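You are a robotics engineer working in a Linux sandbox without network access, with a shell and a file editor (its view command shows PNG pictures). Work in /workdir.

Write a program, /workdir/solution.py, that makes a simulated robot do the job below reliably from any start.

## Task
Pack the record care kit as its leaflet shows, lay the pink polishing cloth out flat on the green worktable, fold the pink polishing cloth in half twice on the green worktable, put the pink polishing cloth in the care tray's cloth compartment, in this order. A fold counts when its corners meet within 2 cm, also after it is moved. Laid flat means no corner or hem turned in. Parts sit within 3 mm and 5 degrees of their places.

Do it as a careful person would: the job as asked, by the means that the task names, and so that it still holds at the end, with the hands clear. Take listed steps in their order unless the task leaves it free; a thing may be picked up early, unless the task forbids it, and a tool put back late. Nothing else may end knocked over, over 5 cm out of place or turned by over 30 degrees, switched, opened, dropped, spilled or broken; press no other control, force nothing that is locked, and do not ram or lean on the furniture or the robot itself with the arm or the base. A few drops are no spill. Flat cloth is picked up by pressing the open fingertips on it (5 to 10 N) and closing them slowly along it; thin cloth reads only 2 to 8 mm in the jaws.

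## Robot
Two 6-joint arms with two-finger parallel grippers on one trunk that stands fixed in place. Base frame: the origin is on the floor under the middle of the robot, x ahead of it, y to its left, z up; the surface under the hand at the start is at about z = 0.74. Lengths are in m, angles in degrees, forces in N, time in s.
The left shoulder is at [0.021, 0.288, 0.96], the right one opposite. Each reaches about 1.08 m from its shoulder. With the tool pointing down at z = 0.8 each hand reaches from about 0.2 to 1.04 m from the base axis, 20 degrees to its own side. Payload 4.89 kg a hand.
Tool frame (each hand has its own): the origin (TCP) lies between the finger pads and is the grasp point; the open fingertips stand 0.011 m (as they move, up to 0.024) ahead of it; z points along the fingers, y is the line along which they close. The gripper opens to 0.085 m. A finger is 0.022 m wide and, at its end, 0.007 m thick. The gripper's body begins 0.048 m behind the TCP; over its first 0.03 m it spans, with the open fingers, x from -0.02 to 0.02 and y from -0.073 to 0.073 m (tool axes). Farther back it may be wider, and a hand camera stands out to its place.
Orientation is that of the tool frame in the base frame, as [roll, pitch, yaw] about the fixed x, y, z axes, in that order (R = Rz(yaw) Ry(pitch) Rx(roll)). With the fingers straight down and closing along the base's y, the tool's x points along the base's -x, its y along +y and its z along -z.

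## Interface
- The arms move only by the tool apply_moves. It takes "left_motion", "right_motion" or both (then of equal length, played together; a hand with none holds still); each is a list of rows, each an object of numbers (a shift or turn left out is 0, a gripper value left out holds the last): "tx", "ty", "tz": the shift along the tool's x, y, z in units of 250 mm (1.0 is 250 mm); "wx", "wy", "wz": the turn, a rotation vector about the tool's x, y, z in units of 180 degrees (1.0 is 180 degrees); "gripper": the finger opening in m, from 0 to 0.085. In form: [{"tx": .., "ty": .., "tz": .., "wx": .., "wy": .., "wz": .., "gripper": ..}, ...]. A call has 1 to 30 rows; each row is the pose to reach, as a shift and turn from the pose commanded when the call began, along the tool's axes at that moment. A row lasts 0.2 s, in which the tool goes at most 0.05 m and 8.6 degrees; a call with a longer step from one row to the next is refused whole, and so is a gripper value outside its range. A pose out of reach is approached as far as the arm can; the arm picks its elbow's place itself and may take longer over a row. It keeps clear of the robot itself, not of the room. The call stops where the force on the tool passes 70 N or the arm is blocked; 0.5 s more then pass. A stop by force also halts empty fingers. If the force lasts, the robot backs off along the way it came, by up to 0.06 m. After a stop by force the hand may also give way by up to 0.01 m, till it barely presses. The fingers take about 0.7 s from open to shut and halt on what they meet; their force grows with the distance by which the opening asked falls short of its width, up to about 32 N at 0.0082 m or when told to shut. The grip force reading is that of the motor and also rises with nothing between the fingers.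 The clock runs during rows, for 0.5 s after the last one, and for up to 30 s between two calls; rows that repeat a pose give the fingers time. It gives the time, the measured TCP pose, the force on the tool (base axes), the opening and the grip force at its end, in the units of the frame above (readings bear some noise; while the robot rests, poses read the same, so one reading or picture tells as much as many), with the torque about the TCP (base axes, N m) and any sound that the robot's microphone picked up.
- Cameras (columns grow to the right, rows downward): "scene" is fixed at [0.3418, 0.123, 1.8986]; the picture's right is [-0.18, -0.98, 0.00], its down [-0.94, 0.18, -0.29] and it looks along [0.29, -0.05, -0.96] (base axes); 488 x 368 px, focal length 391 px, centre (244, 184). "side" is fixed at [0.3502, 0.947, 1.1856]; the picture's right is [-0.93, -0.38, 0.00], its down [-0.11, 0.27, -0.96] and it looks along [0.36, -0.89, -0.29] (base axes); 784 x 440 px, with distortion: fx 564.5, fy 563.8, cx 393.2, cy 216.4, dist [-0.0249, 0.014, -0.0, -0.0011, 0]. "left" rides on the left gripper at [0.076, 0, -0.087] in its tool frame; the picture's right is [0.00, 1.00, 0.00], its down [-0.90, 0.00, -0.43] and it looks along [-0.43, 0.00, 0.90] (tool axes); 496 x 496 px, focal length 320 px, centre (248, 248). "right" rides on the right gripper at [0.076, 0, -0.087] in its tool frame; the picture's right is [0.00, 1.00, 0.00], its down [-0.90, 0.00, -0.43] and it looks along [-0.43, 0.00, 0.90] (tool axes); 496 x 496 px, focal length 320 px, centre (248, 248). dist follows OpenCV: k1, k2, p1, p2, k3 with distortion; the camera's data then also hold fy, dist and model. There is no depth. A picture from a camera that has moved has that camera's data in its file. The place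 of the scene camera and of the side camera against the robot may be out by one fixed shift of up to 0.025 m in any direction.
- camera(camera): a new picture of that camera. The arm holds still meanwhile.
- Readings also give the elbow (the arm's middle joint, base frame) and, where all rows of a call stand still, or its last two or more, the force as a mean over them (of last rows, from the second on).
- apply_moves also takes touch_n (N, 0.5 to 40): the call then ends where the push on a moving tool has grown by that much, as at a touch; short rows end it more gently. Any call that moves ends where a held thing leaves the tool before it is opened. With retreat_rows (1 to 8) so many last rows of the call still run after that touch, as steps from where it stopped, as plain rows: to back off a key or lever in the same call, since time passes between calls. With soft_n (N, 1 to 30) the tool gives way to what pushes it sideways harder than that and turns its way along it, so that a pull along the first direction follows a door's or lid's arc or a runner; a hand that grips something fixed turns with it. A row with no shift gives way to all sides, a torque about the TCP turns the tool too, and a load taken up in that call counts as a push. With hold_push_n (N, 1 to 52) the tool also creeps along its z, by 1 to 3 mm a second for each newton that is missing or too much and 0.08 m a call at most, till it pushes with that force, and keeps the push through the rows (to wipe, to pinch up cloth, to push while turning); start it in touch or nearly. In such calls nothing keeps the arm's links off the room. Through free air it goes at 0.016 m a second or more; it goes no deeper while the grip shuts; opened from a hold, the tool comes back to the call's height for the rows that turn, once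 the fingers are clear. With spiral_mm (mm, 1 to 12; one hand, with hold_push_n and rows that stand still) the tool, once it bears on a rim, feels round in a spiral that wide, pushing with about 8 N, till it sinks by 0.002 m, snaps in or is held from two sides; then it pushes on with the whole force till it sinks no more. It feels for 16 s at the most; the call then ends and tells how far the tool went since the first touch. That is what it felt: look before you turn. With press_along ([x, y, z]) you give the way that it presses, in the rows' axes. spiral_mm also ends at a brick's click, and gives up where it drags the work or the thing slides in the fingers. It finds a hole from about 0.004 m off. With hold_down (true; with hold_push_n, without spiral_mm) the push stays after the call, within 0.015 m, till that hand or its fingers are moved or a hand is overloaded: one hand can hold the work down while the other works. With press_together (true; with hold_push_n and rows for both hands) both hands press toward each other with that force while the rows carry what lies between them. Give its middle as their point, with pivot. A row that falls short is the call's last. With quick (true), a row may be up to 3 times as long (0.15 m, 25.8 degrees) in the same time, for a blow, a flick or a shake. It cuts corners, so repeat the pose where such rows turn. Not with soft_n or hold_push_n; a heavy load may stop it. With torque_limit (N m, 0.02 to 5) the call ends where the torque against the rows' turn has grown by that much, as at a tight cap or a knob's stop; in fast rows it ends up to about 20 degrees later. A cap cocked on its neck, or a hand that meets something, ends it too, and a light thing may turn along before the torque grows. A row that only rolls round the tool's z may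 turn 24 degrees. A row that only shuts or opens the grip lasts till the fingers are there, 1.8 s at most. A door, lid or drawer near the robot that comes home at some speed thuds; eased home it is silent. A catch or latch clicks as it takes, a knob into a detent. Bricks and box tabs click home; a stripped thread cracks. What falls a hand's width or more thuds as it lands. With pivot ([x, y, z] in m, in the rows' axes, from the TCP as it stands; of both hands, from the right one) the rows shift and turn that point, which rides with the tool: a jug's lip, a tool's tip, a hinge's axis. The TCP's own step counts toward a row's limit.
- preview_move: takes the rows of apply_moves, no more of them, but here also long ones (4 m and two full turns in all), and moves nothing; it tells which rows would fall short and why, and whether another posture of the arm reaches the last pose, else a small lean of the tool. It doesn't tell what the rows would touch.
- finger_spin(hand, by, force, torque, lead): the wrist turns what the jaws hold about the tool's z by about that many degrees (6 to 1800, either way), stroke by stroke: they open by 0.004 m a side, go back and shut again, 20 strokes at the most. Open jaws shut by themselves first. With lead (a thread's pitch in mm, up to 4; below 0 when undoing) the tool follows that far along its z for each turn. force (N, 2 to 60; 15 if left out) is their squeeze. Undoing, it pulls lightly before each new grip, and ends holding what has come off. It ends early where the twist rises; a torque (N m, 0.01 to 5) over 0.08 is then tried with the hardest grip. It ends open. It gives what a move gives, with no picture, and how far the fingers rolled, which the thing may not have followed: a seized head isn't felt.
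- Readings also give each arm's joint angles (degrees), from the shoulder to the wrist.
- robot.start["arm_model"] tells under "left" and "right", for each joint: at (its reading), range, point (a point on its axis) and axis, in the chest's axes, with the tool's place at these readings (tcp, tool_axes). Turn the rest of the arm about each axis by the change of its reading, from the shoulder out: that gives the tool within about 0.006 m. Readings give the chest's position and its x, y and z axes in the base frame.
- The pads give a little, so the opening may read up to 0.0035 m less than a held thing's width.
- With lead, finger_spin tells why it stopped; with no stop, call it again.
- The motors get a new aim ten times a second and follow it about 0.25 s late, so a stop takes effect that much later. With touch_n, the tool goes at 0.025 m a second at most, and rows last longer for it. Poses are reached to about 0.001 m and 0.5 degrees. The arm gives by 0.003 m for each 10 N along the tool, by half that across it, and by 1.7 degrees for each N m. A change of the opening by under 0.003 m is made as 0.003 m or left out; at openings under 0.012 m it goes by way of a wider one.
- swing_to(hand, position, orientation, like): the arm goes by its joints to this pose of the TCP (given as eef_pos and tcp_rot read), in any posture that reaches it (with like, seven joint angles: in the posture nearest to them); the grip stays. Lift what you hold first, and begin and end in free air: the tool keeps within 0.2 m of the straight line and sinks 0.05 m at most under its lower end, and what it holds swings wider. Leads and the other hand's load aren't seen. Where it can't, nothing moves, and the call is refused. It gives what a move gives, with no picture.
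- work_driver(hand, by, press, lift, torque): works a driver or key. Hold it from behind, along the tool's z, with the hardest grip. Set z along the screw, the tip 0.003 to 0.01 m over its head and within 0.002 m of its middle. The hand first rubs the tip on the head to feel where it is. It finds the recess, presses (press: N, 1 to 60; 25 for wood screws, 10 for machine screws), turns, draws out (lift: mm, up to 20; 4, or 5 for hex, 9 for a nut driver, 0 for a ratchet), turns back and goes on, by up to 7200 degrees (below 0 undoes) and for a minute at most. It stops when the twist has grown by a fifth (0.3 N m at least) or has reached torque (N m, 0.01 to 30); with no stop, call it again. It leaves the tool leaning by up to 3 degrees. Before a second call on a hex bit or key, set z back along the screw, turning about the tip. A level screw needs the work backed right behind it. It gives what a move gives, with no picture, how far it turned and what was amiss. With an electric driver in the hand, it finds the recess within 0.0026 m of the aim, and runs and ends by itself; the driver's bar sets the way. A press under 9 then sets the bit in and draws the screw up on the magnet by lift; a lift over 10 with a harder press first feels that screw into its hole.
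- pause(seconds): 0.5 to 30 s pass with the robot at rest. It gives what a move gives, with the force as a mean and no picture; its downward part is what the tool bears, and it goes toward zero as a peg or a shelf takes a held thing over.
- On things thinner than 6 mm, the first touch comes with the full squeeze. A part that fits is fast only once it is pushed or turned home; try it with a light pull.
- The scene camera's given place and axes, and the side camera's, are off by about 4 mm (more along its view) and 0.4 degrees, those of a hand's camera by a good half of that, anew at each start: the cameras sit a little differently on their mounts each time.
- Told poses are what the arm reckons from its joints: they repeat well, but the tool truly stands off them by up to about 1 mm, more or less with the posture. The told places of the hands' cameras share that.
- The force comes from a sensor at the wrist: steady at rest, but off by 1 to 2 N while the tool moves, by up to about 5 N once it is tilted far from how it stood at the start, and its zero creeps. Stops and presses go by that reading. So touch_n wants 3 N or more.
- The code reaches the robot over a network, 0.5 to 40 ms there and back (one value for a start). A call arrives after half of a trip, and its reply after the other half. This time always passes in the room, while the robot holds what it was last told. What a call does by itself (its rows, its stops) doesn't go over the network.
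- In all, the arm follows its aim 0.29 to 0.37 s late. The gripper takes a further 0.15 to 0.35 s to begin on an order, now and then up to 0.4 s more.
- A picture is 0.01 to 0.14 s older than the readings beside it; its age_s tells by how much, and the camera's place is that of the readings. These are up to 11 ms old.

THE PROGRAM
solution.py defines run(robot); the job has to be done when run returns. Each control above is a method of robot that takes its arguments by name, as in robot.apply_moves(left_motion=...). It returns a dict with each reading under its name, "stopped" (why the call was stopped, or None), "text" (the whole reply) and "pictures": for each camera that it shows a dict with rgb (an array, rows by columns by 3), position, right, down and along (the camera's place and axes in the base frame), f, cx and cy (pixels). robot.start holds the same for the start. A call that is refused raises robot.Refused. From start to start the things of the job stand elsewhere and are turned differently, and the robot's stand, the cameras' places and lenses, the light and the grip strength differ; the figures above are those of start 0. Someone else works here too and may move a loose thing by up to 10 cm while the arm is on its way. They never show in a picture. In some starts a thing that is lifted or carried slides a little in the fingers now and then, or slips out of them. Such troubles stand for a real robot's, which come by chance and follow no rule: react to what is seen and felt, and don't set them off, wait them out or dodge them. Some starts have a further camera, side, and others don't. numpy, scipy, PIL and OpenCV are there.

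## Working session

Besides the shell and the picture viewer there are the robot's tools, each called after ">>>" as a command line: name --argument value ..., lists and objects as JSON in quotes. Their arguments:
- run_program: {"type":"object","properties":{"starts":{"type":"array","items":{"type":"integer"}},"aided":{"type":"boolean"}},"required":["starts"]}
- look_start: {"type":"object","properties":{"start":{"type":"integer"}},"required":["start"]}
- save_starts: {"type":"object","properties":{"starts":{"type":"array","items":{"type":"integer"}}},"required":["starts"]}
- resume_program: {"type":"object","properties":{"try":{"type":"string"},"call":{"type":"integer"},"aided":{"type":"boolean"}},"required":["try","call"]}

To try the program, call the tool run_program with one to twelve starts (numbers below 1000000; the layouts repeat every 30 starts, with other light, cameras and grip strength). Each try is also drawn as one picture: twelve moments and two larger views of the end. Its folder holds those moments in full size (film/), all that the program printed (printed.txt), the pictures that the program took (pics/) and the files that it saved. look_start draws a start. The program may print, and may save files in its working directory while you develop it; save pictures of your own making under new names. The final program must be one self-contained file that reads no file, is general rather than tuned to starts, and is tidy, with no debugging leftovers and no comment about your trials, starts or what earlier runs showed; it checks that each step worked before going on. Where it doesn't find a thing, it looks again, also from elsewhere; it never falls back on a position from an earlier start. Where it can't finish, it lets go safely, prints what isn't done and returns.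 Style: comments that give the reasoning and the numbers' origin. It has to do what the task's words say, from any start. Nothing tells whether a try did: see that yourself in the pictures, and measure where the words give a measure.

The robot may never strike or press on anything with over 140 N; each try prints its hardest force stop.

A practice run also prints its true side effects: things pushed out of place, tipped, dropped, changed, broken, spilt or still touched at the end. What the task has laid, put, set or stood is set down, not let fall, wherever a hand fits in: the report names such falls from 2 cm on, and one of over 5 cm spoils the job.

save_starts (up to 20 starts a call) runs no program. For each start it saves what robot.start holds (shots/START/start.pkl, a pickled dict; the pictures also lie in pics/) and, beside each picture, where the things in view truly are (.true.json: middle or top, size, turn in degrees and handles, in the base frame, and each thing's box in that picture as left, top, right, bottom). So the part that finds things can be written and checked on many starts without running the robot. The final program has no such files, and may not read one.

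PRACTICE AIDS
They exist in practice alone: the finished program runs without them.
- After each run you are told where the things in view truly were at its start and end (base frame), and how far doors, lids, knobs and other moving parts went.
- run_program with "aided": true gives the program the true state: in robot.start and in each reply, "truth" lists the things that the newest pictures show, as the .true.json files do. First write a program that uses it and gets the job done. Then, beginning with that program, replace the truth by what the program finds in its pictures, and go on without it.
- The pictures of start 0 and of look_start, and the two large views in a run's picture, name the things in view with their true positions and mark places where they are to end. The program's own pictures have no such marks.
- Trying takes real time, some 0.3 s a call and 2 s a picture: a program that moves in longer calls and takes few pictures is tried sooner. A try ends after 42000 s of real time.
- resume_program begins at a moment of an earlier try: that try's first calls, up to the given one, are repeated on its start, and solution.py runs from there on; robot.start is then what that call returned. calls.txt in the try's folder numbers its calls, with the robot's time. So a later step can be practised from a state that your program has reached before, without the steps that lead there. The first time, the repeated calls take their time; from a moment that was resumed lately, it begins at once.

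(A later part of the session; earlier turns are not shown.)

```bash
cd /workdir; cat src/66_fold.py src/90_run.py
```

```text
# ------------------------------------------------------------------------------------------------
# Folding and stowing the cloth
# ------------------------------------------------------------------------------------------------

FOLD_OPENINGS = (0.046, 0.054, 0.040)   # narrower jaws raise no pleat, much wider ones a flat-topped one
STRIP_OPENINGS = [0.047, 0.050]         # the pleat has to be so high that its inner layer reaches the pads
STRIP_HEADING = 15                      # nearer to straight ahead, the two wrists would meet
HALF_HANG = 0.113                       # how far half the cloth hangs below the fingertips, less the pleat
LEAD = 30                               # the hands' lean into the way they go as they lay a fold down
EDGE_PINCHES = ((0.012, 0.050), (0.015, 0.060))
STOW_REACH = 0.036                      # the held place ends this far beyond the compartment's middle
RUN_UP = 0.17                           # from this far before that middle the cloth is drawn straight in
OVER_THE_RIM = ((-0.15, TRAY_TOP + 0.022), (-0.10, TRAY_TOP + 0.029), (-0.03, TRAY_TOP + 0.022),
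                (0.015, TRAY_TOP), (STOW_REACH, POCKET_FLOOR + 0.006))
TWO_PLEATS = 0.00305
FOLD_TRIES = 5


def lies_folded(cloth, length):
    """Whether the outline is that of a neat fold, half the cloth's side wide and that long.

    A fold's bulge and the blur add some 5 mm to each span; layers that miss each other add their offset.
    """
    excess = cloth.spans() - [CLOTH_SIDE / 2, length]
    return (excess.min() > -0.015 and excess.max() < 0.018 and cloth.sides().min() > CLOTH_SIDE / 2 - 0.018
            and cloth.area > 0.9 * length * CLOTH_SIDE / 2)


class Folder(Flattener):
    """Folds the flat cloth twice and lays it into the tray."""

    def lay_doubled(self, heading, new_heading, way, end, hang, drag):
        """Lift the cloth by the two ends of the fold to be, turn it, and lay it down with that fold at `end`.

        Its halves hang alike, so their corners meet without being aimed at. They flare by some 25 mm, which
        the lean and the drag take out of the half that comes to lie underneath.
        """
        tips = np.array([self.tip(hand)[:2] for hand in HANDS])
        middle, start, tracks = tips.mean(0), end - (hang + drag) * way, {}
        for hand, side in SIDES.items():
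            tracks[hand] = []
            for share in np.linspace(0, 1, 6):
                turn = share * (new_heading - heading)
                point = middle + share * (start - middle) + side[1] * dist(*tips) / 2 * toward(heading + turn)
                tracks[hand].append(self.reaching(hand, level(point, TABLE_Z + hang + 0.022),
                                                  self.yaw(hand) + turn, self.lean(hand) + share * LEAD * way))
        self.place = end - 0.06 * way
        if self.arms.move(step=0.03, settle=2, **tracks):
            self.drape(HANDS, way, trailing(hang, drag), LEAD)

    def fold_once(self, cloth):
        """Double the cloth from the middles of its side hems, into a strip that points at the robot."""
        outs = {hand: cloth.axis(side) for hand, side in SIDES.items()}
        heading, way = bearing(outs["left"]), toward(STRIP_HEADING - 90)
        points = {hand: cloth.edge(out) - 0.010 * out for hand, out in outs.items()}
        if self.take(**{hand: self.pinches(hand, heading, [(points[hand], opening) for opening in FOLD_OPENINGS])
                        for hand in HANDS}):
            self.lay_doubled(heading, STRIP_HEADING, way, self.spot + 0.05 * way, HALF_HANG, drag=0.075)
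        self.let_go(*HANDS)

    def bite_again(self, hand, pinch):
        """Set the pleat down, open astride it and gather as much again, while the other hand keeps its hold."""
        self.lift(HANDS, -0.007)
        self.arms.play({hand: [self.arms.aim[hand]] * 4}, {hand: pinch.opening})
        self.arms.play({hand: [shifted(pinch.frame, 0.003 * UP)] * 2})
        self.close([hand], firmly=True)
        self.lift([OTHER[hand]], 0.007)

    def fold_twice(self, cloth):
        """Double the strip from the middles of its long sides: its fold on the right, its hems on the left.

        The pads overhang the edges, so that both layers rise. The right hand leans off to leave the wrists room.
        """
        out = cloth.axis(LEFT)
        heading, way = bearing(out), left_of(out)
        hems, fold = cloth.edge(out) - 0.006 * out, cloth.edge(-out) + 0.009 * out
        left = self.pinches("left", heading - 180, [(hems, opening) for opening in STRIP_OPENINGS])
        right = self.pinches("right", heading, [(fold, opening) for opening in STRIP_OPENINGS], -5 * out)
        if self.take({"firmly": True}, left=left, right=right):
            # At the hems nothing ties the lower layer to the upper one, and a low pleat of it can spring out.
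            if self.arms.gap("left") < TWO_PLEATS:
                self.bite_again("left", left[-1])
            if self.holds(*HANDS):
                self.lay_doubled(heading, heading, way, self.spot + 0.075 * way, HALF_HANG, drag=0.125)
        self.let_go(*HANDS)

    @property
    def bay(self):
        return apply(self.bench.tray, [CLOTH_BAY[0], 0, 0])[:2]

    def way_in(self):
        """Points on the table that the cloth is drawn past, and the way along which it then enters the tray."""
        to_foam = unit(self.bench.tray[:2, 3] - self.bay)
        if to_foam @ LEFT < 0:
            return [self.bay - RUN_UP * to_foam], to_foam
        # The compartment is at the tray's other end. The cloth goes along behind the tray, and a little
        # too far, since what trails cuts the corner.
        way = left_of(to_foam)
        return [self.bay - (RUN_UP + 0.02) * way + ahead * to_foam for ahead in (0.46, -0.24)], way

    def plan_stowing(self, edge, out, way):
        """A hand that can take the cloth at this edge and end in the compartment, its pinches and its yaw."""
        turn, end = wrap(bearing(way) - bearing(out)), self.bay + STOW_REACH * way
        for hand in ("right", "left"):
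            for yaw in self.yaws_for(hand, edge, bearing(out) + 90, end, turn):
                # The hand leans so that one finger stands on the table and the other on the four layers.
                pinches = self.pinches(hand, yaw, [(edge - depth * out, opening) for depth, opening in EDGE_PINCHES],
                                       5 * out)
                released = with_tip(level(end + 0.012 * way, POCKET_FLOOR + 0.006), yaw + turn)
                if pinches and self.is_clear(hand, released, 0.030):
                    return hand, pinches, yaw
        return None

    def stow(self, cloth):
        """Take the folded cloth by its second fold, which wraps all its layers, and draw it over the rim.

        Its loose corners stay on the ground, one on the other; hanging free they would part.
        """
        out = cloth.axis(-AHEAD)
        points, way = self.way_in()
        plan = self.plan_stowing(cloth.edge(out), out, way)
        if plan is None:
            return
        hand, pinches, yaw = plan
        if self.take({"drift": -out}, **{hand: pinches}):
            held = self.tip(hand)[:2]
            legs = list(zip([held] + points, points))
            turns = [np.clip(wrap(bearing(goal - start) - bearing(out)), -60, 120) for start, goal in legs]
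            # It is first turned on the spot, so that it is never pushed.
            radius = dist(held, cloth.middle)
            path = [self.reaching(hand, level(held + radius * (toward(bearing(out) + turn) - out), TABLE_Z + 0.02), yaw + turn)
                    for turn in np.linspace(0, turns[0], 5)[1:]]
            legs[0] = tip_of(path[-1])[:2], points[0]
            path += [self.reaching(hand, level(start + share * (goal - start), TABLE_Z + 0.035), yaw + turn)
                     for (start, goal), turn in zip(legs, turns) for share in (0.3, 0.7)]
            yaw += wrap(bearing(way) - bearing(out))
            path += [self.reaching(hand, level(self.bay + run * way, z), yaw) for run, z in OVER_THE_RIM]
            if self.arms.move(step=0.022, **{hand: path[:-3]}):
                self.midway(hand)
                if self.arms.move(step=0.018, settle=1, **{hand: path[-3:]}):
                    self.midway(hand)
                    # The hand moves on as it opens, so that the rear finger doesn't push the upper layer back.
                    self.arms.play({hand: [shifted(self.arms.aim[hand], level(run * way))
                                           for run in (0, 0.004, 0.008, 0.012, 0.012)]},
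                                   {hand: [0.016, 0.023, 0.030, None, None]})
                    self.place = self.bay
        self.let_go(hand)

    def midway(self, hand):
        pass

    def fold(self, cloth):
        """Fold the flat cloth twice; returns its outline, or None if a fold isn't neat."""
        for step, length, z in ((self.fold_once, CLOTH_SIDE, 0.002), (self.fold_twice, CLOTH_SIDE / 2, 0.004)):
            before = cloth.area
            for _ in range(3):
                step(cloth)
                cloth = self.see((0.34, 0.42, 0.48), TABLE_Z + z)
                if cloth.area < 0.95 * before:      # else the hands missed it, and it lies as it did
                    break
            if not lies_folded(cloth, length):
                return None
        return cloth

    def put_away(self, cloth):
        """Stow the folded cloth, and tell whether it then lies in its compartment, still folded."""
        for _ in range(3):
            self.bench.track_tray([self.view_of(self.bench.tray[:2, 3], 0.36)])
            self.stow(cloth)
            cloth = self.see((0.30, 0.40), POCKET_FLOOR + 0.004)
            if self.ground_at(cloth.middle) > TABLE_Z:
                break
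            cloth = Outline.find(cloth.view, TABLE_Z + 0.004)
            if not lies_folded(cloth, CLOTH_SIDE / 2):
                return False
        self.bench.track_tray([self.view_of(self.bench.tray[:2, 3], 0.36)])
        points = apply(inverse(self.bench.tray), np.insert(cloth.points, 2, 0, axis=1)) - [CLOTH_BAY[0], 0, 0]
        # Laying it down leaves a wave or two in it, so its outline is less even than on the table.
        return outside(CLOTH_BAY[1], points).max() < 0.002 and abs(cloth.spans() - CLOTH_SIDE / 2).max() < 0.027

    def finish(self):
        """Lay flat, fold and stow; whatever goes amiss on the way, the cloth is laid flat again."""
        self.survey()
        for _ in range(FOLD_TRIES):
            cloth = self.fold(self.lay_flat())
            if cloth and self.put_away(cloth):
                return
        raise GiveUp("the cloth does not lie neatly folded in its compartment")


# ------------------------------------------------------------------------------------------------
# The job
# ------------------------------------------------------------------------------------------------

def stand_clear(packer, folder):
    """Set down whatever is held, and take both hands up."""
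    if packer.part is not None and packer.holding():
        try:
            packer.set_down()
        except GiveUp:
            # With no free place for it, the part goes down where the hand is.
            packer.arms.move(right=at_height(packer.arms.aim["right"], TABLE_Z), step=0.005, options={"touch_n": 4})
            packer.let_go(packer.width + RELEASE)
    holding = [hand for hand in HANDS if folder.holds(hand)]
    if holding and folder.bare is not None:
        folder.let_go(*holding)
    folder.rise()


def run(robot):
    bench = Bench(robot)
    packer, folder = Packer(bench), Folder(bench)
    undone = ["packing the kit", "laying the cloth flat, folding it and stowing it"]
    try:
        bench.take_stock()
        packer.pack_all()
        undone.pop(0)
        folder.finish()
        undone = ["the last check of the kit"]
        packer.pack_all()
        print("The kit is packed, and the cloth lies folded twice in its compartment.")
    except (GiveUp, robot.Refused) as trouble:
        print(f"Stopped, because {trouble}. Not done: {'; '.join(undone)}.")
    stand_clear(packer, folder)
```

```bash
cd /workdir; cat src/00_head.py src/60_outline.py src/64_flatten.py
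```

```text
"""Pack the record care kit, lay the polishing cloth flat, fold it twice and stow it.

Lengths are in metres and angles in degrees; poses are 4 x 4 matrices in the base frame.
"""
import collections
import copy
import functools
import itertools

import cv2
import numpy as np
from scipy import ndimage, optimize
from scipy.spatial.transform import Rotation

HANDS = ("left", "right")
OTHER = {"left": "right", "right": "left"}
UP = np.array([0.0, 0.0, 1.0])


class GiveUp(Exception):
    """A step cannot be finished; the message says what is left undone."""


# ------------------------------------------------------------------------------------------------
# Geometry
# ------------------------------------------------------------------------------------------------

def unit(vector):
    vector = np.asarray(vector, float)
    return vector / np.maximum(np.linalg.norm(vector, axis=-1, keepdims=True), 1e-12)


def dist(a, b):
    return np.linalg.norm(np.asarray(a) - np.asarray(b), axis=-1)


def wrap(angle, period=360.0):
    return (angle + period / 2) % period - period / 2


def bearing(vector):
    return np.degrees(np.arctan2(vector[1], vector[0]))


def toward(angle):
    """The level unit vector with that bearing, as (x, y)."""
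    return np.array([np.cos(np.radians(angle)), np.sin(np.radians(angle))])


def spin(axis, angle):
    return Rotation.from_rotvec(unit(axis) * np.radians(angle)).as_matrix()


def angle_between(a, b):
    return np.degrees(np.arccos(np.clip(unit(a) @ unit(b), -1.0, 1.0)))


def swing(a, b):
    """The smallest rotation that takes direction a to direction b."""
    axis = np.cross(a, b)
    return spin(axis if np.linalg.norm(axis) > 1e-9 else [1, 0, 0], angle_between(a, b))


def pose(position, rotation=np.eye(3)):
    result = np.eye(4)
    result[:3, :3], result[:3, 3] = rotation, position
    return result


def shifted(frame, shift):
    return pose(frame[:3, 3] + shift, frame[:3, :3])


def at_height(frame, z):
    return pose([*frame[:2, 3], z], frame[:3, :3])


def apply(frame, points):
    return np.asarray(points) @ frame[:3, :3].T + frame[:3, 3]


def inverse(frame):
    return pose(-frame[:3, :3].T @ frame[:3, 3], frame[:3, :3].T)


def nudged(frame, change):
    """The frame shifted by change[:3] and turned about its own origin by the vector change[3:]."""
    return pose(frame[:3, 3] + change[:3], Rotation.from_rotvec(change[3:]).as_matrix() @ frame[:3, :3])


def turn_between(a, b):
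    return np.degrees(Rotation.from_matrix(a[:3, :3].T @ b[:3, :3]).magnitude())


# ------------------------------------------------------------------------------------------------
# Seeing the cloth
# ------------------------------------------------------------------------------------------------

CLOTH_SIDE = 0.255

# A pointed place of the outline: where its flanks meet, its bisector (pointing off the cloth), its angle,
# the chance that it is one of the cloth's four own corners, and how far round the outline it lies.
Corner = collections.namedtuple("Corner", "tip out angle chance run")


def left_of(vector):
    return np.stack([-vector[..., 1], vector[..., 0]], -1)


def pink_in(view):
    red, green, blue = np.moveaxis(view.smooth + 10, -1, 0)
    return (red > 1.3 * green) & (blue > 0.95 * green) & (red > 1.15 * blue) & (view.clear > 0)


class Outline:
    """The outline of the pink cloth in a view, as points 1 mm apart, anticlockwise on a level plane.

    The cloth is plain, and neither hems nor layers show on it, so all is read from this outline.
    """

    def __init__(self, view, pixels, z):
        self.view, self.z = view, z
        points = view.on_plane(pixels, z)[:, :2]
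        self.area = cv2.contourArea(points.astype(np.float32), oriented=True)
        order = slice(None, None, 1 if self.area > 0 else -1)
        points, self.area = points[order], abs(self.area)
        real = view.sample(cv2.erode(view.clear, np.ones((7, 7)), borderValue=0), pixels[order]) > 0.99
        points = ndimage.gaussian_filter1d(points, 1.0, axis=0, mode="wrap")
        run = np.concatenate([[0], np.cumsum(dist(points[1:], points[:-1]))])
        marks = np.arange(0, run[-1], 0.001)
        self.points = np.column_stack([np.interp(marks, run, values) for values in points.T])
        self.real = np.interp(marks, run, real) > 0.99      # false along the fingers and the picture's border
        self.middle = (self.points.min(0) + self.points.max(0)) / 2

    @classmethod
    def find(cls, view, z=TABLE_Z + 0.002):
        """The largest pink patch in the view, or None. The kit's red and purple parts are far smaller."""
        pink = ndimage.binary_opening(ndimage.binary_fill_holes(pink_in(view)), iterations=1)
        borders, _ = cv2.findContours(pink.astype(np.uint8), cv2.RETR_EXTERNAL, cv2.CHAIN_APPROX_NONE)
        outlines = [cls(view, border[:, 0].astype(float), z) for border in borders if len(border) > 100]
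        return max((outline for outline in outlines if outline.area > 0.003), key=lambda o: o.area, default=None)

    def flank(self, index, way):
        """The 30 mm that leave that point: their middle, their direction, and two signs of a fold there.

        A hem lies flat. A fold is round, so its rim has another sheen than the rest and shades the table.
        """
        points = self.points.take(index + way * np.arange(5, 30), 0, mode="wrap")
        middle = points.mean(0)
        direction = np.linalg.svd(points - middle, full_matrices=False)[2][0]
        direction *= np.sign(direction @ (points[-1] - points[0]))

        def colour(first, last):
            strip = points[3:, None] + way * left_of(direction) * np.arange(first, last + 1)[:, None] / 1000
            pixels = self.view.project(np.insert(strip, 2, self.z, axis=2))
            return np.log(self.view.sample(self.view.smooth, pixels) + 10).mean(1)

        sheen = abs(np.median((colour(3, 5) - colour(10, 16)) @ [1, -1, 0]))
        return middle, direction, sheen, np.median((colour(-22, -14) - colour(-6, -3)).mean(1))

    def corners(self):
        """The pointed places of the outline."""
        back, ahead = (unit(np.roll(self.points, shift, 0) - self.points) for shift in (18, -18))
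        bend = np.degrees(np.arctan2((left_of(-back) * ahead).sum(1), (-back * ahead).sum(1)))
        seen = ndimage.minimum_filter1d(self.real, 41, mode="wrap")
        found = []
        for index in np.flatnonzero((bend == ndimage.maximum_filter1d(bend, 31, mode="wrap")) & (bend > 35) & seen):
            (p, q), (a, b), sheens, shades = zip(self.flank(index, -1), self.flank(index, 1))
            angle, out = angle_between(a, b), -unit(a + b)
            near = self.points.take(index + np.arange(-10, 11), 0, mode="wrap")
            tip = near[(near @ out).argmax()]
            if 30 < angle < 150:
                crossing = p + a * ((q - p) @ left_of(b)) / (a @ left_of(b))
                tip = crossing if dist(crossing, tip) < 0.005 else tip
            # Where a fold ends in a hem the angle is 90 degrees or more, so the sharper, the likelier a corner.
            # The weights are a logistic fit to some 700 labelled points.
            odds = np.exp(1.65 - 0.037 * max(angle, 60) - 0.79 * np.log(max(sheens) + 0.01) - 4.7 * max(max(shades), 0))
            found.append(Corner(tip, out, angle, odds / (1 + odds), index / 1000))
        return found

    def between(self, a, b):
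        """The shorter way along the outline from one corner to another."""
        return abs(wrap(a.run - b.run, len(self.points) / 1000))

    def quad(self):
        """The four outermost points, anticlockwise, for a cloth that lies as a rectangle."""
        box = cv2.boxPoints(cv2.minAreaRect((1000 * self.points).astype(np.float32)))
        outward = toward(bearing(box[1] - box[0]) + 45 + 90 * np.arange(4)).T
        tips = self.points[(self.points @ outward.T).argmax(0)]
        return tips + 0.0015 * outward       # blur rounds off that much

    def tip(self, out):
        """That one of these four which points that way."""
        return self.quad()[(self.quad() @ out).argmax()]

    def axis(self, near):
        """The direction of that pair of its sides which runs nearest to the given one."""
        sides = np.roll(self.quad(), -1, 0) - self.quad()
        ways = unit([sides[0] - sides[2], sides[1] - sides[3], sides[2] - sides[0], sides[3] - sides[1]])
        return ways[(ways @ near).argmax()]

    def edge(self, out):
        """The middle of the side that faces that way: its outermost point within a finger's width.

        A rolled corner or a ripple shortens the side at one end, so the middle is taken from the nearest
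        chord behind it that has the cloth's full length.
        """
        outward, along = self.points @ out, self.points @ left_of(out)
        chords = {depth: along[abs(outward.max() - outward - depth) < 0.003] for depth in np.arange(0.02, 0.11, 0.01)}
        depth = min((depth for depth in chords if len(chords[depth])),
                    key=lambda depth: abs(np.ptp(chords[depth]) - CLOTH_SIDE) + 0.03 * depth)
        middle = (chords[depth].min() + chords[depth].max()) / 2
        return middle * left_of(out) + out * outward[abs(along - middle) < 0.011].max()

    def prong(self, near):
        """What sticks out farthest across a heap's length, on the side that is nearer to that point."""
        middle = self.points.mean(0)
        across = np.linalg.svd(self.points - middle, full_matrices=False)[2][1]
        across *= np.sign(across @ (near - middle))
        tip = self.points[(self.points @ across).argmax()]
        return min(self.corners() + [None], key=lambda corner: dist(corner.tip, tip) if corner else 0.02) \
            or Corner(tip, across, 180, 0.0, 0.0)

    def spans(self):
        """Its extent along its two axes, the smaller first."""
        return np.sort([np.ptp(self.points @ self.axis(way)) for way in np.eye(2)])

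    def sides(self):
        return dist(self.quad(), np.roll(self.quad(), -1, 0))


# ------------------------------------------------------------------------------------------------
# Laying the cloth flat
# ------------------------------------------------------------------------------------------------

# A corner pinch's distance behind the tip, and its opening. Astride the corner, the fingers stand on the
# table and buckle up all that lies between them. On top of it, they gather the upper layer alone.
ASTRIDE, ON_TOP = (0.013, 0.060), (0.028, 0.046)
HANG_Z = TABLE_Z + 0.34             # from here the cloth hangs free, whichever points are held
HEM_APART = CLOTH_SIDE - 0.022       # the fingertips' distance with a hem just straight between them
# The hands' heights and ways as they lay the spread cloth down, one pair a row. They start briskly, so that the
# lower corners swing back before they land and aren't run over; they end slowly, so that the cloth isn't thrown.
SWEEP = ((0.225, 0.085), (0.175, 0.165), (0.125, 0.215), (0.100, 0.242), (0.075, 0.266), (0.050, 0.287),
         (0.025, 0.304), (0.006, 0.317), (0.006, 0.330))
FLATTEN_ROUNDS = 36

# For each hand its pinches and its final yaw, and the way in which the hands move as they lay the cloth down.
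Spread = collections.namedtuple("Spread", "pinches yaws way")


def lies_flat(cloth, share=0.955):
    """Whether the outline has that share of the cloth's area, its sides' length and four square corners.

    Ripples take up to 5 % off the area, a hem turned in by a finger's width 8 %. A corner turned in
    leaves two blunt ones, and hems that are rolled toward a corner make it pointed.
    """
    square = [corner.tip for corner in cloth.corners() if 60 < corner.angle < 110]
    return (cloth.area > share * CLOTH_SIDE ** 2 and cloth.sides().min() > (share - 0.005) * CLOTH_SIDE
            and all(any(dist(tip, point) < 0.008 for tip in square) for point in cloth.quad()))


class Flattener(ClothHands):
    """Opens the cloth by hanging it from two corners and dragging it down onto the table."""

    def __init__(self, bench):
        super().__init__(bench)
        self.tried = []             # places where the hands have just been; other corners go before these
        self.untouched = True       # whether the cloth still lies as it was found
        self.stuck = False          # whether the last spreading opened the cloth no further

    @property
    def landing(self):
        """Where a corner is drawn to: the spot's corner nearest to the right arm."""
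        return self.spot - [0.10, 0.09]

    def worth(self, corner):
        return corner.chance * 0.4 ** sum(dist(corner.tip, point) < 0.04 for point in self.tried)

    def facing(self, corner):
        return unit(self.landing - corner.tip) @ corner.out

    def pairs(self, cloth, corners):
        """Pairs of corners with their worth as the two ends of a hem, best first."""
        rated = []
        for a, b in itertools.combinations(corners, 2):
            apart = dist(a.tip, b.tip) / CLOTH_SIDE
            # A hem in sight is no longer than the cloth's side; hung by a diagonal, the cloth stays doubled.
            fit = 0.04 if apart > 1.06 else apart ** 1.5 * (1.0 if cloth.between(a, b) < 1.07 * CLOTH_SIDE else 0.15)
            if apart > 0.35:
                rated.append((self.worth(a) * self.worth(b) * fit, a, b))
        return sorted(rated, key=lambda entry: -entry[0])

    def pinches_for(self, hand, corner, yaw):
        ways = (ON_TOP, ASTRIDE) if self.stuck and corner.angle > 75 else (ASTRIDE, ON_TOP)
        fingers = [corner.tip - 0.016 * corner.out + side * left_of(corner.out) for side in (-0.035, 0.035)]
        return self.pinches(hand, yaw, [(corner.tip - depth * corner.out, opening) for depth, opening in ways],
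                            ground=max(map(self.ground_at, fingers)))

    def hanging(self, way, apart, yaws, z):
        """Both hands' poses over the end of the spot from which the cloth is laid that way."""
        middle = self.spot + 0.015 * AHEAD - way * (CLOTH_SIDE / 2 + 0.055)
        return {hand: self.reaching(hand, level(middle + SIDES[hand] * apart / 2, z), yaws[hand]) for hand in HANDS}

    def plan_spread(self, cloth, **corners):
        """How to spread the cloth by these two corners, or None if the arms can't take them."""
        across = corners["left"].tip - corners["right"].tip
        apart, heading = np.linalg.norm(across), bearing(across)
        # The wrists meet unless the right hand is well beside the left arm, or far behind the left hand.
        beside = heading - bearing(corners["left"].tip - self.arms.axis["left"])
        if heading > 120 or apart < np.interp(beside, (25, 40, 65), (0.235, 0.20, 0.14), left=1):
            return None
        # The cloth stays on the side of the hem where it lies now, so that its corners aren't turned over.
        way = AHEAD * np.sign((cloth.points.mean(0) - corners["right"].tip) @ left_of(across))
        pinches, yaws = {}, {}
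        for hand, side in SIDES.items():
            corner = corners[hand]
            turn = 90 - heading + wrap(bearing(way + side) - bearing(corner.out) - 90 + heading)
            for yaw in self.yaws_for(hand, corner.tip, bearing(-corner.out), self.spot + CLOTH_SIDE / 2 * side, turn):
                camera_between = toward(yaw) @ unit(across) * side[1] > 0.3
                if not pinches.get(hand) and (apart > 0.21 or not camera_between):
                    pinches[hand], yaws[hand] = self.pinches_for(hand, corner, yaw), yaw + turn
            if not pinches.get(hand) or self.ground_at(corner.tip) > TABLE_Z:
                return None
        return Spread(pinches, yaws, way)

    def spread(self, pinches, yaws, way):
        """Lift two corners, draw them apart till the cloth is taut, and lay it down; tell whether that went well."""
        def apart():
            return dist(*map(self.tip, HANDS))

        taut_z, laid = TABLE_Z + CLOTH_SIDE + 0.03, False
        if not self.take(**pinches):
            self.tried += [pinches[hand][0].frame[:2, 3] for hand in HANDS if not self.holds(hand)]
        elif self.lift(HANDS, 0.12) and self.arms.move(**self.hanging(way, apart() - 0.01, yaws, HANG_Z)):
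            taut = not self.arms.move(step=0.005, options={"touch_n": 3}, **self.hanging(way, HEM_APART, yaws, HANG_Z))
            laid = (self.holds(*HANDS) and self.arms.move(**self.hanging(way, apart() - 0.005 * taut, yaws, taut_z))
                    and self.drape(HANDS, way, SWEEP, step=0.13, turn=20.0, settle=1, options={"quick": True}))
        if laid:
            self.unpinch(HANDS, 0.050)
            self.place, self.tried = self.spot, [self.tip(hand)[:2] for hand in HANDS]
        # If one hand has lost its corner on the way, the other lays the cloth out alone.
        holding = [hand for hand in HANDS if self.holds(hand)]
        if len(holding) == 1 and self.tip(holding[0])[2] > TABLE_Z + 0.05:
            self.let_go(OTHER[holding[0]])
            self.arms.move(**{OTHER[holding[0]]: at_height(self.arms.aim[OTHER[holding[0]]], SAFE_Z + 0.1)})
            self.aside(OTHER[holding[0]])
            self.draw(holding[0], self.yaw(holding[0]), hang=True)
        else:
            self.let_go(*HANDS)
        return laid

    def slack_way(self, cloth):
        """The direction, toward the spot, of that middle line which ripples have shortened more."""
        way = min(map(cloth.axis, (AHEAD, LEFT)), key=lambda out: (cloth.edge(out) - cloth.edge(-out)) @ out)
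        return way if way @ (self.spot - cloth.middle) > 0 else -way

    def smooth(self, cloth, way, length=0.035):
        """Drag the cloth on under the open fingertips, by the middle of the hem that faces that way.

        A hem sags between the hands that hold its ends, and that leaves a ridge behind it.
        """
        out = cloth.axis(way)
        hem = cloth.edge(out) - 0.005 * out
        for hand in sorted(HANDS, key=lambda hand: abs(dist(hem, self.arms.axis[hand]) - 0.65)):
            ends = self.pinches(hand, wrap(bearing(out), 180), [(hem, WIDE_OPEN), (hem + length * out, WIDE_OPEN)])
            if ends and self.approach(**{hand: ends[0]}) and self.set_down(**{hand: ends[0]}):
                self.press([hand], LIGHT_PRESS)
                self.arms.move(step=0.007, options={"sprung": True},
                               **{hand: shifted(self.arms.aim[hand], level(length * out))})
                self.lift([hand], 0.03)
                return

    def draw(self, hand, yaw, hang):
        """Bring the held corner to the landing with the rest trailing behind, low or after hanging it free."""
        start = self.spot + [0.12, 0.11 if hand == "left" else -0.02] if hang else self.tip(hand)[:2]
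        way = unit(self.landing - start)
        path = [shifted(self.arms.aim[hand], 0.06 * UP), self.reaching(hand, level(start, HANG_Z), yaw)] if hang else []
        path += [self.reaching(hand, level(self.landing - back * way, TABLE_Z + z), yaw)
                 for back, z in ((0.03, 0.02), (0.0, 0.006))]
        if self.arms.move(step=0.035, **{hand: path}):
            self.place, self.tried = self.landing - 0.13 * way, [self.landing]
        else:
            self.tried.append(start)
        self.let_go(hand)

    def pull(self, corner):
        """Draw one corner to where the right hand has room for it; tell whether a hand could get at it.

        Dragged outward over the table, the cloth unrolls. A corner that faces elsewhere would be dragged
        over the heap, so then the cloth is hung up and laid down afresh.
        """
        away = self.landing - corner.tip
        hang = np.linalg.norm(away) < 0.08 or self.facing(corner) < -0.45 or self.ground_at(corner.tip) > TABLE_Z
        turn = wrap(bearing(-AHEAD - LEFT if hang else away) - bearing(corner.out))
        for hand in HANDS:
            for yaw in self.yaws_for(hand, corner.tip, bearing(-corner.out), self.landing, turn):
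                pinches = self.pinches_for(hand, corner, yaw)
                if not pinches:
                    continue
                if self.take(**{hand: pinches}):
                    self.draw(hand, yaw + turn, hang)
                else:
                    self.tried.append(corner.tip)
                    self.let_go(hand)
                return True
        return False

    def choose_spread(self, cloth, pulled):
        """The plan for the best pair of corners that the arms can take. After a pull any fair pair will do."""
        pairs = self.pairs(cloth, cloth.corners())
        plans = (self.plan_spread(cloth, left=left, right=right) for worth, a, b in pairs
                 if worth >= (0.15 if pulled else 0.4) * pairs[0][0] for left, right in ((a, b), (b, a)))
        return next(filter(None, plans), None)

    def pull_best(self, cloth):
        """Pull the most promising corner that a hand can get at, or else the middle of a side.

        A cloth that was let fall lies in pleats along the heap's length; drawn across them, it opens most.
        """
        corners = sorted(cloth.corners(), key=lambda corner: -self.worth(corner) * (1.3 + self.facing(corner)))
        if self.untouched:
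            corners, self.untouched = [cloth.prong(self.landing)] + corners, False
        blunt = [Corner(cloth.edge(out), out, 180, 0.0, 0.0) for out in (-AHEAD, LEFT, -LEFT, AHEAD)]
        if not any(map(self.pull, corners + blunt)):
            raise GiveUp("no hand gets at the cloth")

    def lay_flat(self):
        """Work at the cloth till it lies flat, and return its outline."""
        share, misses, last, laid_toward = 0.0, 0, None, None
        for round_number in range(FLATTEN_ROUNDS):
            cloth = self.see()
            # Much handling leaves creases that don't lie down again, so a little more is allowed for them.
            if lies_flat(cloth, np.interp(round_number, (5, 14), (0.955, 0.93))):
                return cloth
            before, share = share, cloth.area / CLOTH_SIDE ** 2
            self.stuck = not self.stuck and share < 1.1 * before < 0.7
            # Hands and fingers need 25 mm of bare table round a corner, so an open cloth is kept off the board.
            crowding = self.spot[1] - CLOTH_SIDE / 2 - cloth.points[:, 1].min()
            if last == "spread" and share > 0.82 or last == "pull" and share > 0.88:
                self.smooth(cloth, laid_toward if last == "spread" else self.slack_way(cloth))
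                last = "smooth"
                continue
            if last != "shift" and share > 0.6 and 0.012 < crowding < 0.07:
                self.smooth(cloth, LEFT, crowding + 0.015)
                last = "shift"
                continue
            # A heap hides its hems, so it is drawn out first; so is a cloth that twice wouldn't be spread.
            pulled = last in ("pull", "shift")
            plan = self.choose_spread(cloth, pulled) if misses < 2 and (pulled or share > 0.45) else None
            if plan is None:
                self.pull_best(cloth)
                misses, last = 0, "pull"
            elif self.spread(*plan):
                misses, last, laid_toward = 0, "spread", plan.way
            else:
                misses, last = misses + 1, "miss"
        raise GiveUp("the cloth could not be laid flat")
```

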